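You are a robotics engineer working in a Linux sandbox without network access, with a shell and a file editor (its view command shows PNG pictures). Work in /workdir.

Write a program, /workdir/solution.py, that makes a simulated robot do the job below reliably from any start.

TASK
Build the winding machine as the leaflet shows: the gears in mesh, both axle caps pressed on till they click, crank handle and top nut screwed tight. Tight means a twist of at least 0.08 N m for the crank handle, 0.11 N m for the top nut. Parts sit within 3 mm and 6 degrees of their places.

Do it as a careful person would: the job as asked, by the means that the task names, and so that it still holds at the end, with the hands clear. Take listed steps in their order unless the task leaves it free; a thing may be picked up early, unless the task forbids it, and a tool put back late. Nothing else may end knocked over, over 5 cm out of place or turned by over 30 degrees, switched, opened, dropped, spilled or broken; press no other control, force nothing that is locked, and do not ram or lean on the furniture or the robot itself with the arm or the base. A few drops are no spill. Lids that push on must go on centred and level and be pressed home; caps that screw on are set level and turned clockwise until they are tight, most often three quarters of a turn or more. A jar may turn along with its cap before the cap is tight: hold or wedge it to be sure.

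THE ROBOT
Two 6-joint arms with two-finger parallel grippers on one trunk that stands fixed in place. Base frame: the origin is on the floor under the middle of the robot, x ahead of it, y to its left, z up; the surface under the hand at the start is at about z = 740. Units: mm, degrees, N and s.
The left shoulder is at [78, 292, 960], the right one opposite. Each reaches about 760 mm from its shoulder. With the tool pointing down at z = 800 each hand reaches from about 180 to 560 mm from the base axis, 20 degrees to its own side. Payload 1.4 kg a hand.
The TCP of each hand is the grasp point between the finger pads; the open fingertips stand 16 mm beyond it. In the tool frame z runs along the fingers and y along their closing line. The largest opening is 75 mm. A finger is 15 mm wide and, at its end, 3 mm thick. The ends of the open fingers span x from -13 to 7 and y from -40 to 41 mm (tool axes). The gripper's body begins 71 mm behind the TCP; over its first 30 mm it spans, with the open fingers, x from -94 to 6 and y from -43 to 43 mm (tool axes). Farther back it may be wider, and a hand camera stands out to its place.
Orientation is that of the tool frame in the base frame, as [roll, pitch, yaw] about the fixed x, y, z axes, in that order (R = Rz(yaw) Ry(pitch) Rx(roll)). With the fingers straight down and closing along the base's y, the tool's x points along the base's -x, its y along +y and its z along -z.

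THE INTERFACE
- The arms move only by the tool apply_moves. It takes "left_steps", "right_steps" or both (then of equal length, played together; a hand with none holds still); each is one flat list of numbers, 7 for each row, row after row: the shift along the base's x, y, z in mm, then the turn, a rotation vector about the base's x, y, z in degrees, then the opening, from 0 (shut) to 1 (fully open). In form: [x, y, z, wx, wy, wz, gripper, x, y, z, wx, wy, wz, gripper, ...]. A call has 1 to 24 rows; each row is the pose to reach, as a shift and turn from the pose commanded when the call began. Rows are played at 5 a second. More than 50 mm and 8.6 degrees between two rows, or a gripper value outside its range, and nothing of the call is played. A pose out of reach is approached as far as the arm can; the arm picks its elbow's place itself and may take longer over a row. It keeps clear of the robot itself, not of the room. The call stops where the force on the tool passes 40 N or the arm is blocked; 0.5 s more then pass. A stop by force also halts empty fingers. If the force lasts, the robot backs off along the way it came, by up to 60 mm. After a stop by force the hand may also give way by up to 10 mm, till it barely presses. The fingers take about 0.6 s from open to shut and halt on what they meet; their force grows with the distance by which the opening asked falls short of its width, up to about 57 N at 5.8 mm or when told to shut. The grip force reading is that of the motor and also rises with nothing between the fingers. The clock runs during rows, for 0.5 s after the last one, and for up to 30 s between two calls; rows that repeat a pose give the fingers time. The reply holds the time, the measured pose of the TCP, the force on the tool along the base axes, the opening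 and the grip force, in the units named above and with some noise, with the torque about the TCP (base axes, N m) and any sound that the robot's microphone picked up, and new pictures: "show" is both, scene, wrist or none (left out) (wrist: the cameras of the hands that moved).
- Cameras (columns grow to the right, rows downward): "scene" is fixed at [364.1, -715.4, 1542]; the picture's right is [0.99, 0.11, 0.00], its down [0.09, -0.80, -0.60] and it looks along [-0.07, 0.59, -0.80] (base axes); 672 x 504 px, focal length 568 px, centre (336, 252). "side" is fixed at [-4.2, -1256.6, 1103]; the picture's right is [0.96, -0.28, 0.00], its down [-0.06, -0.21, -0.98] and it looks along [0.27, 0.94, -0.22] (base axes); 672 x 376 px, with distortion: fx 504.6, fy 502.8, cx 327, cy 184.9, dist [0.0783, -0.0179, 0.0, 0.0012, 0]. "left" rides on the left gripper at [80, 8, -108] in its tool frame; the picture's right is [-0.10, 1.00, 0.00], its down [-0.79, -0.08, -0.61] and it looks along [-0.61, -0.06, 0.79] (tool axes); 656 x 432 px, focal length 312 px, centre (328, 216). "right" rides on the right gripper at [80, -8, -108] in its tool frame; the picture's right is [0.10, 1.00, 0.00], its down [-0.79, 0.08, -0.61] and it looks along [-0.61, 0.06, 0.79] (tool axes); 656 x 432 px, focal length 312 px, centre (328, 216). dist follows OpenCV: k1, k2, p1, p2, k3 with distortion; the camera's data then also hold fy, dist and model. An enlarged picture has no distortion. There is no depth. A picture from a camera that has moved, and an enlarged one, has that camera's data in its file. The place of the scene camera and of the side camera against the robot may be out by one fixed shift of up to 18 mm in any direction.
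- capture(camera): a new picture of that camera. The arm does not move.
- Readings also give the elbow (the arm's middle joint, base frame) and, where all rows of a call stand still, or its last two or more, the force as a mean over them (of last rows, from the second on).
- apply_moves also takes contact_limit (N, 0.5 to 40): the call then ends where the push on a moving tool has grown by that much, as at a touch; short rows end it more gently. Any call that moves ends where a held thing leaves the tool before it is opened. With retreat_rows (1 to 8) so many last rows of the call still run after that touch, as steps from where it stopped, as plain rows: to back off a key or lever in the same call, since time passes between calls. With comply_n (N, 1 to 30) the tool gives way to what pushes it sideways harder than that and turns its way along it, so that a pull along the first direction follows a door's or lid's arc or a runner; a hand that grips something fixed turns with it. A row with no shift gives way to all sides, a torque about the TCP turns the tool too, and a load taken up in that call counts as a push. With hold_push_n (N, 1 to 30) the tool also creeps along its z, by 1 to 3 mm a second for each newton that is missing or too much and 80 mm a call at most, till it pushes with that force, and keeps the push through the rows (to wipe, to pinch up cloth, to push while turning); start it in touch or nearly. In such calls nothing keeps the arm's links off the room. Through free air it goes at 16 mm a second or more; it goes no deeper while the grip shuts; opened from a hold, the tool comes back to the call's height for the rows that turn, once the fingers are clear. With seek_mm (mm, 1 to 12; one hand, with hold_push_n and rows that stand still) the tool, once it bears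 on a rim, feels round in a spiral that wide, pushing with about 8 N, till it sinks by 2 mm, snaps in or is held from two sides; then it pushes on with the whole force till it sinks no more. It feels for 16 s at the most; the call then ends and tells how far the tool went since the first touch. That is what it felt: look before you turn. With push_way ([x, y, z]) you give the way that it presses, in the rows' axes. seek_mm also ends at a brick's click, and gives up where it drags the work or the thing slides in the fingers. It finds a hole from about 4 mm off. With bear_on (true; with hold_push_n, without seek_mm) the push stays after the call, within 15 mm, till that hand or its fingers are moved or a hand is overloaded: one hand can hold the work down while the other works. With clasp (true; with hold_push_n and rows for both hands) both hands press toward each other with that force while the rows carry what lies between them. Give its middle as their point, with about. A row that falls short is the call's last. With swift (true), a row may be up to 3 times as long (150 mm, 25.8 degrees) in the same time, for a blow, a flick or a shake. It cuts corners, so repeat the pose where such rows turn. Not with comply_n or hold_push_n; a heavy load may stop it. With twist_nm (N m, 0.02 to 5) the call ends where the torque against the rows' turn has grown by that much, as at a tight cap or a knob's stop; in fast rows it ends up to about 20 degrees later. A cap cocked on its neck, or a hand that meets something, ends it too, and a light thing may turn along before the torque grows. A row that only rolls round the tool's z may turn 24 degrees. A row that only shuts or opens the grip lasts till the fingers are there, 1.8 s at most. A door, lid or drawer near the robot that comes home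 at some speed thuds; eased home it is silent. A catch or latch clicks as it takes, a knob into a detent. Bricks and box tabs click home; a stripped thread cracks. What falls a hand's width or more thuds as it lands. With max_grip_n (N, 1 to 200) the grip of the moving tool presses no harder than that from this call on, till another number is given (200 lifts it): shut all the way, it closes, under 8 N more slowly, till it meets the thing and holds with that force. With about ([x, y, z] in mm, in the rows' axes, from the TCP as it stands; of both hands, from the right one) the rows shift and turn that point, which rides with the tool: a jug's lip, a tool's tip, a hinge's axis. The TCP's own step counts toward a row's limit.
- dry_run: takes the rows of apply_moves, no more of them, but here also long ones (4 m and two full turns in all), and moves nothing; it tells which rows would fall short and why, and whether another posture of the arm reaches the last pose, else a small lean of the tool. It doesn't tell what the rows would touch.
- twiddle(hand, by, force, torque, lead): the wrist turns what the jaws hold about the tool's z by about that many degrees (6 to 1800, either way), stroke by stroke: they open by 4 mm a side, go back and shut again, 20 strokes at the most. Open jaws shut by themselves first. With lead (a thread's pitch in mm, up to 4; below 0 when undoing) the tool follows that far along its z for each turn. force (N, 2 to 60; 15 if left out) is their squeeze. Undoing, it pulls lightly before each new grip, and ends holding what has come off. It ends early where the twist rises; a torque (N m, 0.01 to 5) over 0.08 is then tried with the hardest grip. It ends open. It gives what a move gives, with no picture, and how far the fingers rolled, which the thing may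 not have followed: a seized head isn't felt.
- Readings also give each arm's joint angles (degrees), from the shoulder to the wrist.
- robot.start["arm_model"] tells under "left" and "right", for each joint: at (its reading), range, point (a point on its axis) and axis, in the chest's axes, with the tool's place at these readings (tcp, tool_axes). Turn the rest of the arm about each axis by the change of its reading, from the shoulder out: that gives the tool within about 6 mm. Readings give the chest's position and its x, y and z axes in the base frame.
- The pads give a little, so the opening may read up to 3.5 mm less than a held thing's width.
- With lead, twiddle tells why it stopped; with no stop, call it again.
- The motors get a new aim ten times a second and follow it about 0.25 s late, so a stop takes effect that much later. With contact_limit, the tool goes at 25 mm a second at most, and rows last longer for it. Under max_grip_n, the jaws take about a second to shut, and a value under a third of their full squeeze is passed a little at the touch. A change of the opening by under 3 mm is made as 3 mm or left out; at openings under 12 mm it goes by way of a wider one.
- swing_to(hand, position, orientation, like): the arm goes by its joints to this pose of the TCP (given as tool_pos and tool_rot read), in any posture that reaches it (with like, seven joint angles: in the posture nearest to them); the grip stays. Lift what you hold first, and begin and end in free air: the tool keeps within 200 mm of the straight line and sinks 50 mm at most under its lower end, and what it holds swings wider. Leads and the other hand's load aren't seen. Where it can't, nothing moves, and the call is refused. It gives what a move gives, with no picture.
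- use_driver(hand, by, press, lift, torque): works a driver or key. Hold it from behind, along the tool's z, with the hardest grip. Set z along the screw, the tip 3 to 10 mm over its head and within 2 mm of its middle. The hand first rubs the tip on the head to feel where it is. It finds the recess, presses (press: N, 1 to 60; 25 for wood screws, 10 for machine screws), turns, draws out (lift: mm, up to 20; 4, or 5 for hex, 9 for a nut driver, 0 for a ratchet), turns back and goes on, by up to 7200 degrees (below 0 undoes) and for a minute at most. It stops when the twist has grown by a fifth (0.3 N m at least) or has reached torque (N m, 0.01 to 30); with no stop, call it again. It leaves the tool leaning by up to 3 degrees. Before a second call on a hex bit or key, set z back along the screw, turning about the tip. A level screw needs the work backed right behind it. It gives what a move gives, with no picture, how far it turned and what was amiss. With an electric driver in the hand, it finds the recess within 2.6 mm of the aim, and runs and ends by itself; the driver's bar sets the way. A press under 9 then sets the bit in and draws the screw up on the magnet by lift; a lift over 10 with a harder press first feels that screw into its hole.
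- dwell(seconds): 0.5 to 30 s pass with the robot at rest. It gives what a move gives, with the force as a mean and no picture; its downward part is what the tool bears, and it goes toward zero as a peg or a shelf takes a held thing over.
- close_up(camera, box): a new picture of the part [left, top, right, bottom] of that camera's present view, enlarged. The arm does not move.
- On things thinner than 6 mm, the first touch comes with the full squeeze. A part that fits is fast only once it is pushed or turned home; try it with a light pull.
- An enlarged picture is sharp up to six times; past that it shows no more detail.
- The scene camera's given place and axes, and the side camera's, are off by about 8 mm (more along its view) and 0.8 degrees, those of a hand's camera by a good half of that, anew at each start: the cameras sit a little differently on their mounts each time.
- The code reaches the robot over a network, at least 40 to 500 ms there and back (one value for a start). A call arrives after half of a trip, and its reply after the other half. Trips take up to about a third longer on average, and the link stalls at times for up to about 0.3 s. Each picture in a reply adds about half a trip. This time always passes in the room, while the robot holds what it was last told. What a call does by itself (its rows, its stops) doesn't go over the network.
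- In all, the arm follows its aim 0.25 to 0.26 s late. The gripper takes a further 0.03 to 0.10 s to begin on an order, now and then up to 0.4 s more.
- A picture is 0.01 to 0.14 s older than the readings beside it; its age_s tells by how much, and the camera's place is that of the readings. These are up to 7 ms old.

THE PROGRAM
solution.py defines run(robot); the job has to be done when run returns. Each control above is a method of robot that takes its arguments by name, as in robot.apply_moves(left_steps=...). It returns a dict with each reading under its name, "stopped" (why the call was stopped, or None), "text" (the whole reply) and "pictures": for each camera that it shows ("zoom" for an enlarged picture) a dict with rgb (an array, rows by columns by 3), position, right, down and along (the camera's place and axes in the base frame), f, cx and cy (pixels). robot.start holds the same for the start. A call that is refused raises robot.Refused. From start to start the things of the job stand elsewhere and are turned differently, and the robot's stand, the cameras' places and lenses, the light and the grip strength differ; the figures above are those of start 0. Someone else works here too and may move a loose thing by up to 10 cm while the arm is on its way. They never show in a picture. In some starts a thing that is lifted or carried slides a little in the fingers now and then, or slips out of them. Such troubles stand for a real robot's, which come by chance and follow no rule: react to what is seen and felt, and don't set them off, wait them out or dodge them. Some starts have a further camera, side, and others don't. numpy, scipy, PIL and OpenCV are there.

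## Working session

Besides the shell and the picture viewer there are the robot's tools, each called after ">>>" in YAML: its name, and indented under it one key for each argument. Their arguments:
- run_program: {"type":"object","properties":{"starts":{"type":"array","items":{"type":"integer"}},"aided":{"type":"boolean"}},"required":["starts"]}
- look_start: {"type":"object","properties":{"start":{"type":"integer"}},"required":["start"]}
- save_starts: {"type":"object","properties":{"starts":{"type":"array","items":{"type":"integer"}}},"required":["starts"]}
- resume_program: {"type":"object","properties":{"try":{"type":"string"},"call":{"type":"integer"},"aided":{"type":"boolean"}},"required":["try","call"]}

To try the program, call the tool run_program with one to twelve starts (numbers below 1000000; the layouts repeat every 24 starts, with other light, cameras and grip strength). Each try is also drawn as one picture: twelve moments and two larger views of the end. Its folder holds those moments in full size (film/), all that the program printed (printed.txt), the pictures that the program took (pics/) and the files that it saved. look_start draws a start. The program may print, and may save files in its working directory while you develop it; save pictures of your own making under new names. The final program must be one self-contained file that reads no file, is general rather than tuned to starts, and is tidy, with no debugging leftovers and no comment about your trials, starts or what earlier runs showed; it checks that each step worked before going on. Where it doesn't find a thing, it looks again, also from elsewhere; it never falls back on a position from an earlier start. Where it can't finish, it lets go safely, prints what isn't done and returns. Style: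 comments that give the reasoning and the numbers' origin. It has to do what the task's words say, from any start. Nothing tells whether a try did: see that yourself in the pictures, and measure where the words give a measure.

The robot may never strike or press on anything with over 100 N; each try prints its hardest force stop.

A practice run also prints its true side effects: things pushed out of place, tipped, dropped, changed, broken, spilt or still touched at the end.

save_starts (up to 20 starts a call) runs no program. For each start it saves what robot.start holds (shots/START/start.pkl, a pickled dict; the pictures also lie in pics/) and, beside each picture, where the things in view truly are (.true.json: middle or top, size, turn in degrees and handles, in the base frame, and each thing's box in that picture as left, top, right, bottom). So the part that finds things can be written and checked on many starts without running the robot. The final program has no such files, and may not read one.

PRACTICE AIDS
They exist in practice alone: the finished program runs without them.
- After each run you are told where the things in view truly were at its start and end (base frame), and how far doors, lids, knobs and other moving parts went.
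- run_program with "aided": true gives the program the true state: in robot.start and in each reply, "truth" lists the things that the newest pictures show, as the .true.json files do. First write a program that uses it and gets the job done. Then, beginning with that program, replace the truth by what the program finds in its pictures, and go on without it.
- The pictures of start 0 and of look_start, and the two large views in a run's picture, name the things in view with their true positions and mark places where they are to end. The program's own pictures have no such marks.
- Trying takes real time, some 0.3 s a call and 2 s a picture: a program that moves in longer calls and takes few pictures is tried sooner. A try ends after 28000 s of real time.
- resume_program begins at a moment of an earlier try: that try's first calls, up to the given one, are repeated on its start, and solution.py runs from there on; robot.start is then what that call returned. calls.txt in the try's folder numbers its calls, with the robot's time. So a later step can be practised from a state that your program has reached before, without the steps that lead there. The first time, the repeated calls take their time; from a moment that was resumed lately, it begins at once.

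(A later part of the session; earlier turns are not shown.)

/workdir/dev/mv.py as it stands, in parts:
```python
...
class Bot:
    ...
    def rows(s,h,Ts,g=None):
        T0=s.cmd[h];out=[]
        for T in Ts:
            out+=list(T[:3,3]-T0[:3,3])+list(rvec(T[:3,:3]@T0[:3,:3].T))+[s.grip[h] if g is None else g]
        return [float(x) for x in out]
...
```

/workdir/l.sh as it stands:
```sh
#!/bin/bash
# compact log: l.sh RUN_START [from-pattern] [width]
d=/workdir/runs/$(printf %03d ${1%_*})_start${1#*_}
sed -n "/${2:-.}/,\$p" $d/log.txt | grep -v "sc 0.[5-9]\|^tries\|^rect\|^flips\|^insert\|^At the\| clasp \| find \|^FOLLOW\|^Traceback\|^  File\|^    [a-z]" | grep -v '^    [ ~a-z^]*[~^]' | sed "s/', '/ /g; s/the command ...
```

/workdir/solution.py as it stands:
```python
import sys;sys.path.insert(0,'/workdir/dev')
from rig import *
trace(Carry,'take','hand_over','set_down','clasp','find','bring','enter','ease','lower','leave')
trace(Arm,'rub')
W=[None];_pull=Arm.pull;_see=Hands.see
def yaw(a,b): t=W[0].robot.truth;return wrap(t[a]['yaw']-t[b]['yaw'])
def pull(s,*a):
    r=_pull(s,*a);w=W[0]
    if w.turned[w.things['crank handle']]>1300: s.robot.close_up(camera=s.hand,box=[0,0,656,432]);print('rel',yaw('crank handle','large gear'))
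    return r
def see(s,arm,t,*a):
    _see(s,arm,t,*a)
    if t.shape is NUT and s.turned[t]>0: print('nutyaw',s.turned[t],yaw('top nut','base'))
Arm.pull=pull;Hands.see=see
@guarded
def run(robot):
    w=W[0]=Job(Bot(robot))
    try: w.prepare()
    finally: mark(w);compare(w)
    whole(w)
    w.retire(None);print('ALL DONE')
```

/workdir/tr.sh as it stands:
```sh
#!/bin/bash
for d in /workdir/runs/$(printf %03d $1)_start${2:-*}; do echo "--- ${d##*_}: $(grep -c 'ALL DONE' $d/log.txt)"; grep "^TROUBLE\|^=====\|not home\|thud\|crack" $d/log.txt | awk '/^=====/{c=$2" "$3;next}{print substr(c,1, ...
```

>>> run_program:
  starts: [40,42,65,63,60,58,67,54,57,50,51,53]
  aided: true

```text
start 40: the program ran to its end; ended at 2085 s after 1018 calls; force stops 0; side effects: none; picture: runs/052_start40/film.png
truly, at the start (base frame, mm): machine base middle [401.0, -110.0, 816.0], turned 51.0 degrees; large gear middle [524.0, -367.0, 757.0], turned -157.0 degrees; idler gear middle [364.0, -411.0, 757.0], turned 156.0 degrees; spindle gear middle [308.0, -528.0, 778.0], turned 169.0 degrees; yarn plate middle [429.0, 170.0, 754.0], turned -63.0 degrees; winding core middle [307.0, 184.0, 770.0], turned -140.0 degrees; yarn guide middle [532.0, 235.0, 801.0], turned 0.0 degrees; axle cap middle [548.0, -532.0, 753.0], turned 137.0 degrees; axle cap middle [617.0, -476.0, 747.0], turned 173.0 degrees; crank handle middle [586.0, -521.0, 755.0], turned 129.0 degrees; top nut middle [387.0, 262.0, 754.0], turned -148.0 degrees; machine parts board middle [471.0, 175.0, 751.0], turned -90.0 degrees; gear board middle [452.0, -463.0, 749.0], turned -83.0 degrees
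truly, at the end (base frame, mm): machine base middle [394.0, -104.0, 816.0], turned 49.0 degrees; large gear middle [443.0, -47.0, 775.0], turned 21.0 degrees; idler gear middle [392.0, -107.0, 775.0], turned 76.0 degrees; spindle gear middle [364.0, -139.0, 798.0], turned -87.0 degrees; yarn plate middle [364.0, -139.0, 812.0], turned 5.0 degrees; winding core middle [364.0, -139.0, 850.0], turned -85.0 degrees; yarn guide middle [316.0, -195.0, 801.0], turned 49.0 degrees; axle cap middle [443.0, -47.0, 794.0], turned 163.0 degrees; axle cap middle [392.0, -107.0, 794.0], turned 150.0 degrees; crank handle middle [479.0, -34.0, 796.0], turned 164.0 degrees; top nut middle [364.0, -139.0, 890.0], turned -140.0 degrees; gear board middle [452.0, -463.0, 749.0], turned -83.0 degrees; machine parts board middle [471.0, 175.0, 751.0], turned -90.0 degrees
truly, parts that move: light switch rocker turns from -7 (shut) to 7 (open) degrees: 7 at the start, 7 to 7 on the way, 7 at the end

start 42: the program ran to its end; ended at 1920 s after 1009 calls; force stops 0; side effects: none; picture: runs/052_start42/film.png
truly, at the start (base frame, mm): machine base middle [368.0, 36.0, 816.0], turned -105.0 degrees; large gear middle [514.0, -283.0, 757.0], turned -96.0 degrees; idler gear middle [402.0, -251.0, 757.0], turned -87.0 degrees; spindle gear middle [274.0, -383.0, 780.0], turned 74.0 degrees; yarn plate middle [500.0, 322.0, 754.0], turned -85.0 degrees; winding core middle [408.0, 302.0, 776.0], turned -168.0 degrees; yarn guide middle [456.0, 417.0, 801.0], turned 8.0 degrees; axle cap middle [288.0, -246.0, 753.0], turned -7.0 degrees; axle cap middle [576.0, -381.0, 747.0], turned 116.0 degrees; crank handle middle [251.0, -223.0, 752.0], turned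 131.0 degrees; top nut middle [393.0, 414.0, 754.0], turned -27.0 degrees; gear board middle [407.0, -290.0, 749.0], turned -90.0 degrees; machine parts board middle [405.0, 349.0, 751.0], turned -82.0 degrees; machine leaflet middle [689.0, 25.0, 873.0], turned -90.0 degrees
truly, at the end (base frame, mm): machine base middle [370.0, 34.0, 816.0], turned -103.0 degrees; large gear middle [354.0, -39.0, 775.0], turned -150.0 degrees; idler gear middle [371.0, 38.0, 775.0], turned -169.0 degrees; spindle gear middle [380.0, 79.0, 798.0], turned -56.0 degrees; yarn plate middle [380.0, 79.0, 812.0], turned -54.0 degrees; winding core middle [380.0, 79.0, 850.0], turned -144.0 degrees; yarn guide middle [397.0, 151.0, 801.0], turned -103.0 degrees; axle cap middle [371.0, 38.0, 794.0], turned -31.0 degrees; axle cap middle [354.0, -39.0, 794.0], turned 137.0 degrees; crank handle middle [321.0, -58.0, 796.0], turned -146.0 degrees; top nut middle [381.0, 79.0, 890.0], turned -40.0 degrees; machine parts board middle [405.0, 349.0, 751.0], turned -82.0 degrees; gear board middle [407.0, -290.0, 749.0], turned -90.0 degrees

start 65: the program ran to its end; ended at 3261 s after 1665 calls; force stops 0; side effects: none; picture: runs/052_start65/film.png
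truly, at the start (base frame, mm): machine base middle [324.0, -83.0, 816.0], turned -178.0 degrees; large gear middle [432.0, -276.0, 757.0], turned -172.0 degrees; idler gear middle [219.0, -287.0, 756.0], turned 175.0 degrees; spindle gear middle [468.0, -455.0, 780.0], turned -44.0 degrees; yarn plate middle [250.0, 193.0, 754.0], turned -81.0 degrees; winding core middle [416.0, 287.0, 776.0], turned -94.0 degrees; yarn guide middle [424.0, 341.0, 801.0], turned 5.0 degrees; axle cap middle [207.0, -421.0, 747.0], turned 43.0 degrees; axle cap middle [365.0, -364.0, 753.0], turned 32.0 degrees; crank handle middle [185.0, -388.0, 749.0], turned 36.0 degrees; top nut middle [471.0, 336.0, 754.0], turned -85.0 degrees; machine parts board middle [369.0, 277.0, 751.0], turned -85.0 degrees; gear board middle [369.0, -371.0, 749.0], turned -89.0 degrees; machine leaflet middle [649.0, -112.0, 873.0], turned -90.0 degrees
truly, at the end (base frame, mm): machine base middle [325.0, -85.0, 816.0], turned -176.0 degrees; large gear middle [251.0, -90.0, 775.0], turned -156.0 degrees; idler gear middle [329.0, -85.0, 775.0], turned -166.0 degrees; spindle gear middle [372.0, -81.0, 798.0], turned 131.0 degrees; yarn plate middle [372.0, -81.0, 812.0], turned -47.0 degrees; winding core middle [372.0, -81.0, 850.0], turned -47.0 degrees; yarn guide middle [445.0, -75.0, 801.0], turned -175.0 degrees; axle cap middle [251.0, -90.0, 794.0], turned 84.0 degrees; axle cap middle [329.0, -84.0, 794.0], turned 146.0 degrees; crank handle middle [216.0, -105.0, 796.0], turned 175.0 degrees; top nut middle [371.0, -81.0, 890.0], turned -112.0 degrees; gear board middle [369.0, -371.0, 749.0], turned -89.0 degrees; machine parts board middle [369.0, 277.0, 751.0], turned -85.0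 degrees

start 63: the program ran to its end; ended at 1887 s after 1121 calls; force stops 0; side effects: none; picture: runs/052_start63/film.png
truly, at the start (base frame, mm): machine base middle [483.0, -14.0, 816.0], turned -2.0 degrees; large gear middle [577.0, -290.0, 757.0], turned -2.0 degrees; idler gear middle [396.0, -270.0, 757.0], turned 31.0 degrees; spindle gear middle [514.0, -404.0, 780.0], turned -83.0 degrees; yarn plate middle [462.0, 174.0, 754.0], turned -36.0 degrees; winding core middle [672.0, 240.0, 774.0], turned -14.0 degrees; yarn guide middle [583.0, 271.0, 801.0], turned -7.0 degrees; axle cap middle [436.0, -492.0, 747.0], turned 11.0 degrees; axle cap middle [590.0, -505.0, 747.0], turned -32.0 degrees; crank handle middle [467.0, -521.0, 749.0], turned 53.0 degrees; top nut middle [538.0, 336.0, 752.0], turned -129.0 degrees; gear board middle [530.0, -373.0, 749.0], turned -91.0 degrees; machine parts board middle [516.0, 218.0, 751.0], turned -97.0 degrees
truly, at the end (base frame, mm): machine base middle [468.0, 7.0, 816.0], turned 2.0 degrees; large gear middle [543.0, 9.0, 775.0], turned 5.0 degrees; idler gear middle [464.0, 7.0, 775.0], turned -43.0 degrees; spindle gear middle [422.0, 6.0, 798.0], turned -39.0 degrees; yarn plate middle [422.0, 6.0, 812.0], turned -37.0 degrees; winding core middle [422.0, 6.0, 850.0], turned -37.0 degrees; yarn guide middle [348.0, 3.0, 801.0], turned 4.0 degrees; axle cap middle [543.0, 9.0, 794.0], turned 98.0 degrees; axle cap middle [464.0, 7.0, 794.0], turned 102.0 degrees; crank handle middle [581.0, 13.0, 796.0], turned 66.0 degrees; top nut middle [422.0, 6.0, 890.0], turned -154.0 degrees; gear board middle [530.0, -373.0, 749.0], turned -91.0 degrees; machine parts board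 middle [516.0, 218.0, 751.0], turned -97.0 degrees

start 60: the program ran to its end; ended at 2002 s after 1127 calls; force stops 0; side effects: none; picture: runs/052_start60/film.png
truly, at the start (base frame, mm): machine base middle [501.0, 65.0, 816.0], turned -160.0 degrees; large gear middle [601.0, -176.0, 757.0], turned -17.0 degrees; idler gear middle [465.0, -211.0, 757.0], turned 10.0 degrees; spindle gear middle [415.0, -363.0, 778.0], turned -28.0 degrees; yarn plate middle [557.0, 296.0, 754.0], turned -108.0 degrees; winding core middle [542.0, 473.0, 774.0], turned -15.0 degrees; yarn guide middle [578.0, 395.0, 801.0], turned -18.0 degrees; axle cap middle [398.0, -175.0, 753.0], turned -49.0 degrees; axle cap middle [360.0, -272.0, 747.0], turned 146.0 degrees; crank handle middle [690.0, -320.0, 749.0], turned 25.0 degrees; top nut middle [442.0, 273.0, 754.0], turned -176.0 degrees; machine parts board middle [503.0, 356.0, 751.0], turned -108.0 degrees; gear board middle [522.0, -236.0, 749.0], turned -88.0 degrees
truly, at the end (base frame, mm): machine base middle [493.0, 71.0, 816.0], turned -163.0 degrees; large gear middle [422.0, 49.0, 775.0], turned 15.0 degrees; idler gear middle [497.0, 72.0, 775.0], turned -126.0 degrees; spindle gear middle [537.0, 85.0, 798.0], turned 107.0 degrees; yarn plate middle [537.0, 85.0, 812.0], turned -71.0 degrees; winding core middle [537.0, 85.0, 850.0], turned 19.0 degrees; yarn guide middle [608.0, 106.0, 801.0], turned 19.0 degrees; axle cap middle [496.0, 72.0, 794.0], turned -62.0 degrees; axle cap middle [422.0, 49.0, 794.0], turned 156.0 degrees; crank handle middle [458.0, 58.0, 796.0], turned -13.0 degrees; top nut middle [537.0, 85.0, 890.0], turned -139.0 degrees; machine parts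 board middle [503.0, 355.0, 751.0], turned -108.0 degrees; gear board middle [522.0, -236.0, 749.0], turned -88.0 degrees

start 58: the program ran to its end; ended at 3830 s after 1773 calls; force stops 0; side effects: none; picture: runs/052_start58/film.png
truly, at the start (base frame, mm): machine base middle [523.0, -115.0, 816.0], turned -178.0 degrees; large gear middle [577.0, -271.0, 757.0], turned 91.0 degrees; idler gear middle [423.0, -453.0, 756.0], turned -78.0 degrees; spindle gear middle [455.0, -293.0, 780.0], turned -153.0 degrees; yarn plate middle [717.0, 207.0, 754.0], turned -165.0 degrees; winding core middle [533.0, 343.0, 776.0], turned -126.0 degrees; yarn guide middle [644.0, 294.0, 801.0], turned -2.0 degrees; axle cap middle [432.0, -351.0, 753.0], turned 162.0 degrees; axle cap middle [496.0, -504.0, 750.0], turned 28.0 degrees; crank handle middle [678.0, -468.0, 755.0], turned -70.0 degrees; top nut middle [488.0, 120.0, 752.0], turned -1.0 degrees; machine parts board middle [582.0, 236.0, 751.0], turned -92.0 degrees; gear board middle [566.0, -385.0, 749.0], turned -90.0 degrees
truly, at the end (base frame, mm): machine base middle [523.0, -115.0, 816.0], turned -178.0 degrees; large gear middle [448.0, -118.0, 775.0], turned 129.0 degrees; idler gear middle [526.0, -115.0, 775.0], turned -69.0 degrees; spindle gear middle [569.0, -113.0, 798.0], turned -154.0 degrees; yarn plate middle [569.0, -113.0, 812.0], turned -154.0 degrees; winding core middle [364.0, 5.0, 770.0], turned -166.0 degrees; yarn guide middle [644.0, 294.0, 801.0], turned -2.0 degrees; axle cap middle [526.0, -115.0, 794.0], turned 125.0 degrees; axle cap middle [448.0, -118.0, 794.0], turned 141.0 degrees; crank handle middle [678.0, -468.0, 755.0], turned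 -70.0 degrees; top nut middle [488.0, 120.0, 752.0], turned -1.0 degrees; gear board middle [566.0, -385.0, 749.0], turned -90.0 degrees; machine leaflet middle [832.0, -127.0, 873.0], turned -89.0 degrees; machine parts board middle [582.0, 236.0, 751.0], turned -92.0 degrees
truly, parts that move: light switch rocker turns from -7 (shut) to 7 (open) degrees: 7 at the start, 7 to 7 on the way, 7 at the end; door lever turns from 0 (shut) to 40 (open) degrees: -0 at the start, -0 to -0 on the way, -0 at the end
EXC Trouble('the winding core could not be fitted') ['run:89', 'run:20', 'whole:70', 'build:133']

start 67: the program ran to its end; ended at 1894 s after 1044 calls; force stops 0; side effects: none; picture: runs/052_start67/film.png
truly, at the start (base frame, mm): machine base middle [405.0, -28.0, 816.0], turned -178.0 degrees; large gear middle [456.0, -330.0, 757.0], turned 124.0 degrees; idler gear middle [301.0, -288.0, 757.0], turned -94.0 degrees; spindle gear middle [295.0, -357.0, 780.0], turned 7.0 degrees; yarn plate middle [391.0, 116.0, 754.0], turned -92.0 degrees; winding core middle [256.0, 117.0, 775.0], turned -2.0 degrees; yarn guide middle [456.0, 258.0, 801.0], turned 4.0 degrees; axle cap middle [574.0, -372.0, 747.0], turned -114.0 degrees; axle cap middle [333.0, -475.0, 753.0], turned 70.0 degrees; crank handle middle [224.0, -461.0, 749.0], turned -140.0 degrees; top nut middle [263.0, 235.0, 754.0], turned 22.0 degrees; machine parts board middle [400.0, 194.0, 751.0], turned -86.0 degrees; gear board middle [408.0, -384.0, 749.0], turned -88.0 degrees; machine leaflet middle [683.0, -111.0, 873.0], turned -89.0 degrees
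truly, at the end (base frame, mm): machine base middle [400.0, -24.0, 816.0], turned 179.0 degrees; large gear middle [325.0, -23.0, 775.0], turned 8.0 degrees; idler gear middle [404.0, -25.0, 775.0], turned -104.0 degrees; spindle gear middle [446.0, -25.0, 798.0], turned -175.0 degrees; yarn plate middle [446.0, -25.0, 812.0], turned -83.0 degrees; winding core middle [446.0, -25.0, 850.0], turned -83.0 degrees; yarn guide middle [520.0, -27.0, 801.0], turned 0.0 degrees; axle cap middle [404.0, -24.0, 794.0], turned -114.0 degrees; axle cap middle [325.0, -22.0, 794.0], turned 85.0 degrees; crank handle middle [363.0, -17.0, 796.0], turned -45.0 degrees; top nut middle [446.0, -25.0, 890.0], turned -2.0 degrees; gear board middle [408.0, -384.0, 749.0], turned -88.0 degrees; machine parts board middle [400.0, 194.0, 751.0], turned -86.0 degrees

start 54: the program ran to its end; ended at 2367 s after 1345 calls; force stops 0; side effects: none; picture: runs/052_start54/film.png
truly, at the start (base frame, mm): machine base middle [440.0, -132.0, 816.0], turned 62.0 degrees; large gear middle [523.0, -387.0, 757.0], turned -89.0 degrees; idler gear middle [312.0, -357.0, 756.0], turned 165.0 degrees; spindle gear middle [344.0, -459.0, 780.0], turned 138.0 degrees; yarn plate middle [564.0, 129.0, 754.0], turned -115.0 degrees; winding core middle [511.0, 301.0, 774.0], turned -177.0 degrees; yarn guide middle [526.0, 235.0, 801.0], turned 0.0 degrees; axle cap middle [566.0, -559.0, 747.0], turned -73.0 degrees; axle cap middle [426.0, -552.0, 747.0], turned 175.0 degrees; crank handle middle [429.0, -385.0, 755.0], turned 148.0 degrees; top nut middle [418.0, 194.0, 754.0], turned -54.0 degrees; machine parts board middle [466.0, 175.0, 751.0], turned -90.0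 degrees; gear board middle [459.0, -424.0, 749.0], turned -89.0 degrees
truly, at the end (base frame, mm): machine base middle [430.0, -126.0, 816.0], turned 65.0 degrees; large gear middle [462.0, -59.0, 775.0], turned 51.0 degrees; idler gear middle [428.0, -130.0, 775.0], turned 84.0 degrees; spindle gear middle [411.0, -168.0, 798.0], turned -90.0 degrees; yarn plate middle [411.0, -168.0, 812.0], turned -88.0 degrees; winding core middle [411.0, -168.0, 850.0], turned 92.0 degrees; yarn guide middle [379.0, -235.0, 801.0], turned -115.0 degrees; axle cap middle [428.0, -130.0, 794.0], turned -141.0 degrees; axle cap middle [461.0, -59.0, 794.0], turned -100.0 degrees; crank handle middle [486.0, -29.0, 796.0], turned -88.0 degrees; top nut middle [411.0, -168.0, 890.0], turned -59.0 degrees; gear board middle [459.0, -424.0, 749.0], turned -89.0 degrees; machine parts board middle [466.0, 175.0, 751.0], turned -90.0 degrees

start 57: the program ran to its end; ended at 1699 s after 1039 calls; force stops 0; side effects: none; picture: runs/052_start57/film.png
truly, at the start (base frame, mm): machine base middle [390.0, -76.0, 816.0], turned 163.0 degrees; large gear middle [484.0, -384.0, 757.0], turned 27.0 degrees; idler gear middle [261.0, -474.0, 755.0], turned -160.0 degrees; spindle gear middle [339.0, -323.0, 778.0], turned 140.0 degrees; yarn plate middle [303.0, 170.0, 754.0], turned 59.0 degrees; winding core middle [367.0, 293.0, 776.0], turned 150.0 degrees; yarn guide middle [482.0, 241.0, 801.0], turned -2.0 degrees; axle cap middle [317.0, -552.0, 753.0], turned -174.0 degrees; axle cap middle [555.0, -517.0, 753.0], turned -112.0 degrees; crank handle middle [304.0, -389.0, 755.0], turned 91.0 degrees; top nut middle [257.0, 265.0, 748.0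], turned 82.0 degrees; gear board middle [419.0, -443.0, 749.0], turned -89.0 degrees; machine parts board middle [420.0, 183.0, 751.0], turned -92.0 degrees
truly, at the end (base frame, mm): machine base middle [387.0, -77.0, 816.0], turned 161.0 degrees; large gear middle [316.0, -53.0, 775.0], turned -18.0 degrees; idler gear middle [391.0, -79.0, 775.0], turned -125.0 degrees; spindle gear middle [431.0, -93.0, 798.0], turned -100.0 degrees; yarn plate middle [431.0, -93.0, 812.0], turned 82.0 degrees; winding core middle [431.0, -93.0, 850.0], turned 172.0 degrees; yarn guide middle [501.0, -117.0, 801.0], turned -19.0 degrees; axle cap middle [391.0, -78.0, 794.0], turned -34.0 degrees; axle cap middle [317.0, -52.0, 794.0], turned -8.0 degrees; crank handle middle [353.0, -64.0, 796.0], turned -121.0 degrees; top nut middle [431.0, -92.0, 890.0], turned 64.0 degrees; gear board middle [419.0, -443.0, 749.0], turned -89.0 degrees; machine parts board middle [420.0, 183.0, 751.0], turned -92.0 degrees

start 50: the program ran to its end; ended at 2155 s after 1156 calls; force stops 0; side effects: none; picture: runs/052_start50/film.png
truly, at the start (base frame, mm): machine base middle [497.0, -49.0, 816.0], turned -70.0 degrees; large gear middle [616.0, -447.0, 757.0], turned 8.0 degrees; idler gear middle [345.0, -453.0, 756.0], turned -36.0 degrees; spindle gear middle [496.0, -259.0, 780.0], turned -12.0 degrees; yarn plate middle [517.0, 214.0, 754.0], turned 28.0 degrees; winding core middle [321.0, 201.0, 774.0], turned 137.0 degrees; yarn guide middle [510.0, 368.0, 801.0], turned 9.0 degrees; axle cap middle [377.0, -366.0, 753.0], turned 149.0 degrees; axle cap middle [361.0, -261.0, 753.0], turned 67.0 degrees; crank handle middle [602.0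, -317.0, 755.0], turned 171.0 degrees; top nut middle [600.0, 365.0, 752.0], turned -90.0 degrees; gear board middle [478.0, -345.0, 749.0], turned -93.0 degrees; machine parts board middle [460.0, 300.0, 751.0], turned -81.0 degrees
truly, at the end (base frame, mm): machine base middle [463.0, -53.0, 816.0], turned -83.0 degrees; large gear middle [472.0, -128.0, 775.0], turned -5.0 degrees; idler gear middle [463.0, -49.0, 775.0], turned -26.0 degrees; spindle gear middle [457.0, -7.0, 798.0], turned -110.0 degrees; yarn plate middle [457.0, -7.0, 812.0], turned -108.0 degrees; winding core middle [457.0, -7.0, 850.0], turned -18.0 degrees; yarn guide middle [448.0, 66.0, 801.0], turned -83.0 degrees; axle cap middle [472.0, -127.0, 794.0], turned 69.0 degrees; axle cap middle [462.0, -50.0, 794.0], turned 3.0 degrees; crank handle middle [510.0, -131.0, 796.0], turned -146.0 degrees; top nut middle [457.0, -7.0, 890.0], turned -152.0 degrees; gear board middle [478.0, -345.0, 749.0], turned -93.0 degrees; machine parts board middle [460.0, 300.0, 751.0], turned -81.0 degrees
truly, parts that move: light switch rocker turns from -7 (shut) to 7 (open) degrees: 7 at the start, 7 to 7 on the way, 7 at the end

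start 51: the program ran to its end; ended at 1983 s after 1077 calls; force stops 0; side effects: none; picture: runs/052_start51/film.png
truly, at the start (base frame, mm): machine base middle [396.0, -107.0, 816.0], turned -13.0 degrees; large gear middle [534.0, -385.0, 757.0], turned -24.0 degrees; idler gear middle [380.0, -279.0, 757.0], turned -85.0 degrees; spindle gear middle [281.0, -414.0, 778.0], turned 37.0 degrees; yarn plate middle [476.0, 155.0, 754.0], turned 141.0 degrees; winding core middle [564.0, 333.0, 774.0], turned 148.0 degrees; yarn guide middle [478.0, 291.0, 801.0], turned -2.0 degrees; axle cap middle [570.0, -500.0, 747.0], turned 172.0 degrees; axle cap middle [356.0, -395.0, 753.0], turned 28.0 degrees; crank handle middle [524.0, -536.0, 749.0], turned 115.0 degrees; top nut middle [565.0, 254.0, 752.0], turned 53.0 degrees; machine parts board middle [416.0, 234.0, 751.0], turned -92.0 degrees; gear board middle [433.0, -370.0, 749.0], turned -91.0 degrees; machine leaflet middle [690.0, -76.0, 873.0], turned -91.0 degrees
truly, at the end (base frame, mm): machine base middle [398.0, -110.0, 816.0], turned -16.0 degrees; large gear middle [469.0, -130.0, 775.0], turned 175.0 degrees; idler gear middle [394.0, -108.0, 775.0], turned 171.0 degrees; spindle gear middle [353.0, -97.0, 798.0], turned 53.0 degrees; yarn plate middle [353.0, -97.0, 812.0], turned 145.0 degrees; winding core middle [353.0, -97.0, 850.0], turned 145.0 degrees; yarn guide middle [283.0, -76.0, 801.0], turned -17.0 degrees; axle cap middle [469.0, -131.0, 794.0], turned -137.0 degrees; axle cap middle [394.0, -109.0, 794.0], turned 42.0 degrees; crank handle middle [432.0, -127.0, 796.0], turned -11.0 degrees; top nut middle [353.0, -97.0, 890.0], turned -2.0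 degrees; gear board middle [433.0, -370.0, 749.0], turned -91.0 degrees; machine parts board middle [416.0, 234.0, 751.0], turned -92.0 degrees

start 53: the program ran to its end; ended at 1879 s after 1037 calls; force stops 0; side effects: none; picture: runs/052_start53/film.png
truly, at the start (base frame, mm): machine base middle [357.0, 108.0, 816.0], turned -7.0 degrees; large gear middle [444.0, -193.0, 757.0], turned 100.0 degrees; idler gear middle [221.0, -275.0, 755.0], turned 142.0 degrees; spindle gear middle [244.0, -121.0, 780.0], turned 23.0 degrees; yarn plate middle [224.0, 412.0, 752.0], turned -17.0 degrees; winding core middle [417.0, 358.0, 776.0], turned 25.0 degrees; yarn guide middle [441.0, 458.0, 801.0], turned 1.0 degrees; axle cap middle [292.0, -282.0, 753.0], turned -166.0 degrees; axle cap middle [405.0, -284.0, 753.0], turned -74.0 degrees; crank handle middle [258.0, -192.0, 755.0], turned 138.0 degrees; top nut middle [299.0, 291.0, 754.0], turned 114.0 degrees; machine parts board middle [382.0, 397.0, 751.0], turned -89.0 degrees; gear board middle [376.0, -207.0, 749.0], turned -94.0 degrees; machine leaflet middle [636.0, 70.0, 873.0], turned -90.0 degrees
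truly, at the end (base frame, mm): machine base middle [357.0, 108.0, 816.0], turned -7.0 degrees; large gear middle [431.0, 100.0, 775.0], turned -86.0 degrees; idler gear middle [354.0, 109.0, 775.0], turned 69.0 degrees; spindle gear middle [311.0, 113.0, 798.0], turned 2.0 degrees; yarn plate middle [311.0, 113.0, 812.0], turned 3.0 degrees; winding core middle [311.0, 113.0, 850.0], turned -86.0 degrees; yarn guide middle [238.0, 122.0, 801.0], turned 173.0 degrees; axle cap middle [354.0, 109.0, 794.0], turned -60.0 degrees; crank handle middle [434.0, 62.0, 796.0], turned -117.0 degrees; top nut middle [312.0, 113.0, 890.0], turned 136.0 degrees; machine parts board middle [382.0, 396.0, 751.0], turned -89.0 degrees; gear board middle [376.0, -207.0, 749.0], turned -94.0 degrees
```

```bash
cd /workdir; cp dev/final_051.py solution.py; N=12 ./tr.sh 52
```

```text
--- start40: 1
top nut|567 the base is not where it was ['start_thread leave height see_base see']
--- start42: 1
--- start50: 1
large gea|211 the fingers closed to 0 mm on the large gear ['build obtain take clasp']
top nut|718 the right arm was  the held thing left the tool ['build tighten_nut turn
crank han|1051 the base is not where it was ['build tighten_handle surround see_base see']
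--- start51: 1
first cap|251 the first cap is not where it was ['build obtain take see']
--- start53: 1
winding c|402 the winding core is not where it was ['build obtain take see']
--- start54: 1
second ca|399 the base is not where it was ['put_cap leave height see_base see']
yarn plat|442 the left arm fell 26 mm short ['build put_plate bring go travel
yarn plat|456 the yarn plate can't be brought to its place in this grasp ['build put_plate bring']
yarn guid|1208 the yarn guide can't be brought to its place in this grasp ['build put_guide bring']
yarn guid|1260 the yarn guide can't be brought to its place in this grasp ['build put_guide bring']
--- start57: 1
--- start58: 0
winding c|636 the winding core is not to be seen ['build obtain find']
winding c|760 the winding core is not to be seen ['build obtain find']
winding c|887 the winding core is not to be seen ['build obtain find']
winding c|1014 the winding core is not to be seen ['build obtain find']
winding c|1140 the winding core is not to be seen ['build obtain find']
winding c|1267 the winding core is not to be seen ['build obtain find']
winding c|1394 the winding core is not to be seen ['build obtain find']
winding c|1520 the winding core is not to be seen ['build obtain find']
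winding c|1645 the winding core is not to be seen ['build obtain find']
winding c|1773 the winding core is not to be seen ['build obtain find']
winding c|1773 the winding core could not be fitted ['build']
--- start60: 1
top nut|722 the left arm was  the held thing left the tool ['build tighten_nut turn
--- start63: 1
top nut|547 the top nut is not where it was ['build obtain take see']
--- start65: 1
|149 the crank handle is not to be seen ['prepare survey find']
winding c|570 the left arm is far off its aim ['build put_core enter trim']
winding c|630 the left arm is far off its aim ['build put_core enter trim']
top nut|752 the top nut is not where it was ['build obtain take see']
top nut|770 the top nut is not where it was ['build obtain take see']
top nut|787 the top nut is not where it was ['build obtain take see']
top nut|804 the top nut is not where it was ['build obtain take see']
top nut|821 the top nut is not where it was ['build obtain take see']
top nut|838 the top nut is not where it was ['build obtain take see']
top nut|868 the top nut is not where it was ['build obtain take see']
crank han|1209 the crank handle does not go on ['build put_handle start_thread ease']
crank han|1290 the crank handle does not go on ['build put_handle start_thread ease']
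--- start67: 1
```

```bash
cd /workdir; cat > /tmp/tight.py <<'E'
import sys,glob,re
for d in sorted(glob.glob(f'/workdir/runs/{int(sys.argv[1]):03d}_start*')):
    L=open(d+'/log.txt').read().split('\n');out=[];rel=None;rows=[]
    for l in L:
        if l.startswith('rel'): rel=float(l.split()[1])
        elif l.startswith('wind') and rel is not None: p=l.split();rows.append((rel,float(p[2]),float(p[4])));rel=None
        elif l.startswith('stroke') and rows: rows.append(None)
    if not rows: continue
    end=[r for r in rows if r][-1][0]
    print(d[-2:],'H',' '.join('|' if r is None else f'{(r[0]-end+90)%360-90:.0f}:{r[1]*1000:.0f}'+('s' if r[2]>7 else '') for r in rows[-13:]))
    n=[(int(l.split()[1]),float(l.split()[2])) for l in L if l.startswith('nutyaw')]
    print('   N',' '.join(f'{b[0]}:{(a[1]-b[1]+30)%360-30:.0f}' for a,b in list(zip(n,n[1:]))[-7:]))
E
python3 /tmp/tight.py 52
```

```text
40 H 85:13 65:5 45:25 25:11 14:43 | 10:54 6:60 0:68 -1:86 | -1:81 0:122
   N 1760:159 1920:158 2080:159 2240:58 2400:0 2560:0 2720:0
42 H 10:53 | 4:58 -1:60 0:79 -1:87 -1:82 0:65 | -1:62 -1:71 -1:81 0:105
   N 1760:159 1920:159 2080:160 2240:50 2400:0 2560:0 2720:0
50 H -1:25 0:28 0:12 0:15 -1:18 | | -1:59 -1:100 0:79 0:70 0:80 0:84
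   N 2200:42 2300:0 2400:1 2500:0 2600:0 2700:0 2800:0
51 H 9:48 1:51 -1:57 -1:78 0:92 -1:91 -1:92 -1:94 | 0:49 -1:66 -1:85 0:104s
   N 1760:159 1920:159 2080:160 2240:52 2400:0 2560:0 2720:0
53 H 24:15 14:19 | 12:57 5:57 0:58 0:69 0:80 | 0:43 0:70 0:86 0:102
   N 1760:159 1920:160 2080:158 2240:57 2400:0 2560:0 2720:0
54 H 9:52 1:60 | 1:65 0:82 0:70 0:66 | 0:53 0:89 0:87 0:94 0:97s
   N 1760:159 1920:159 2080:159 2240:52 2400:1 2560:0 2720:0
57 H 22:-6 14:59 8:60 0:63 | 1:52 0:81 0:99 0:101 | 0:85 0:93 0:102
   N 1760:159 1920:159 2080:159 2240:55 2400:0 2560:0 2720:0
60 H 1:67 0:92 0:94 | 0:53 0:46 0:66 0:71 0:107 | 0:40 0:69 0:70s
   N 2200:41 2300:0 2400:0 2500:0 2600:0 2700:0 2800:0
63 H | 69:17 49:1 29:11 19:50 | 9:54 6:55 5:50s | -1:39 -1:77 0:73s
   N 1960:139 2100:139 2240:42 2380:0 2520:0 2660:0 2800:0
65 H 39:-1 22:5 10:17 0:64 | -1:77 -1:88 -1:110 | 0:71 -1:76 -1:95 0:121
   N 1760:159 1920:159 2080:158 2240:56 2400:0 2560:0 2720:0
67 H 11:28 0:56 | 0:47 0:78 0:92 1:94 0:98 1:109 | 0:38 0:81 0:65s
   N 2040:120 2160:82 2280:0 2400:0 2520:0 2640:0 2760:0
```

```bash
cd /workdir; ./l.sh 52_58 "===== winding" 230 | sed 's/np.float64//g' | head -14; grep "^tries" runs/052_start58/log.txt | tail -40 | grep -i core | sed 's/np.float64//g' | cut -c1-200 | head -8; echo; grep -A16 "^wind 14[0-3]0" runs/052_start50/log.txt | grep "^wind\|^rel\|^stroke\|TROUBLE" | head -24 | cut -c1-80 | paste -sd' '; grep "^stroke" runs/052_start50/log.txt
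```

```text
===== winding core
 516 take left winding core 35.0 -> 1.00
spots [5.6] [356.03   8.01 777.64]
 526 set_down left -> 
TROUBLE 636 the winding core is not to be seen ['build:125 obtain:221 find:322']
TROUBLE 760 the winding core is not to be seen ['build:125 obtain:221 find:322']
TROUBLE 887 the winding core is not to be seen ['build:125 obtain:221 find:322']
TROUBLE 1014 the winding core is not to be seen ['build:125 obtain:221 find:322']
TROUBLE 1140 the winding core is not to be seen ['build:125 obtain:221 find:322']
TROUBLE 1267 the winding core is not to be seen ['build:125 obtain:221 find:322']
TROUBLE 1394 the winding core is not to be seen ['build:125 obtain:221 find:322']
TROUBLE 1520 the winding core is not to be seen ['build:125 obtain:221 find:322']
TROUBLE 1645 the winding core is not to be seen ['build:125 obtain:221 find:322']
TROUBLE 1773 the winding core is not to be seen ['build:125 obtain:221 find:322']
tries [('e gear', 12, 0.78, 460, (0.78)), ('g core', 0, 0.3, 281, (0.89)), ('e gear', 0, 0.78, 460, (0.86)), ('g core', 12, 0.28, 284, (0.86)), ('g core', 94, 0.28, 244, (0.81)), ('e gear', 100, 0.44,
tries [('g core', 0, 0.59, 299, (0.95)), ('e gear', 0, 0.18, 521, (0.9)), ('g core', 94, 0.28, 273, (0.85)), ('g core', 12, 0.58, 299, (0.87)), ('g core', 180, 0.27, 267, (0.85)), ('e gear', 12, 0.18,
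tries [('g core', 94, 0.27, 234, (0.73)), ('g core', 12, 0.26, 265, (0.59)), (' guide', 90, 0.34, 187, (0.56)), ('g core', 0, 0.23, 259, (0.55))]
tries [('g core', 94, 0.31, 307, (0.69))]
tries [('g core', 94, 0.29, 261, (0.69)), ('g core', 12, 0.24, 236, (0.58)), ('g core', 0, 0.23, 245, (0.57))]
tries [('g core', 94, 0.31, 311, (0.84))]
tries [('g core', 94, 0.27, 264, (0.76)), ('g core', 12, 0.26, 246, (0.62)), (' guide', 90, 0.45, 204, (0.57))]
tries [('g core', 94, 0.34, 283, (0.82))]

wind 1400 0.008 1.8 0.0 0.12 rel -140.0 wind 1420 0.023 3.2 0.0 0.15 rel -142.0 wind 1440 0.050 7.7 0.0 0.25 stroke right 160 25.00000000024563 rel -141.0 wind 1460 0.038 9.8 0.0 0.2 rel -141.0 wind 1470 0.066 11.2 0.4 0.19 rel -142.0 wind 1480 0.064 14.5 0.7 0.2
stroke right 100 25.00000000024565
stroke right 160 15.000000000427644
stroke right 120 0.00011459347208369784
stroke right 160 25.00000000024563
stroke right 160 25.000000000245617
stroke right 60 15.000000000427592
stroke right 160 15.000000000427692
```

```bash
cd /workdir; ls; wc -l src/*.py; ls runs | tail -20
```

```text
build.py
cal13.pkl
dev
final.py
kin0.py
l.sh
lint.py
m.py
mm.py
pics
runs
shots
solution.py
src
start0
summ.py
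t.py
tr.sh
v
   186 src/a_math.py
   289 src/b_shape.py
   103 src/c_world.py
   300 src/d_arm.py
    72 src/e_parts.py
   234 src/f_plan.py
   114 src/g_sight.py
   301 src/h_hands.py
   322 src/i_find.py
   261 src/j_carry.py
   340 src/k_job.py
   161 src/l_run.py
  2683 total
050_start36
050_start41
051_start30
051_start31
051_start32
051_start33
051_start35
051_start37
052_start40
052_start42
052_start50
052_start51
052_start53
052_start54
052_start57
052_start58
052_start60
052_start63
052_start65
052_start67
```

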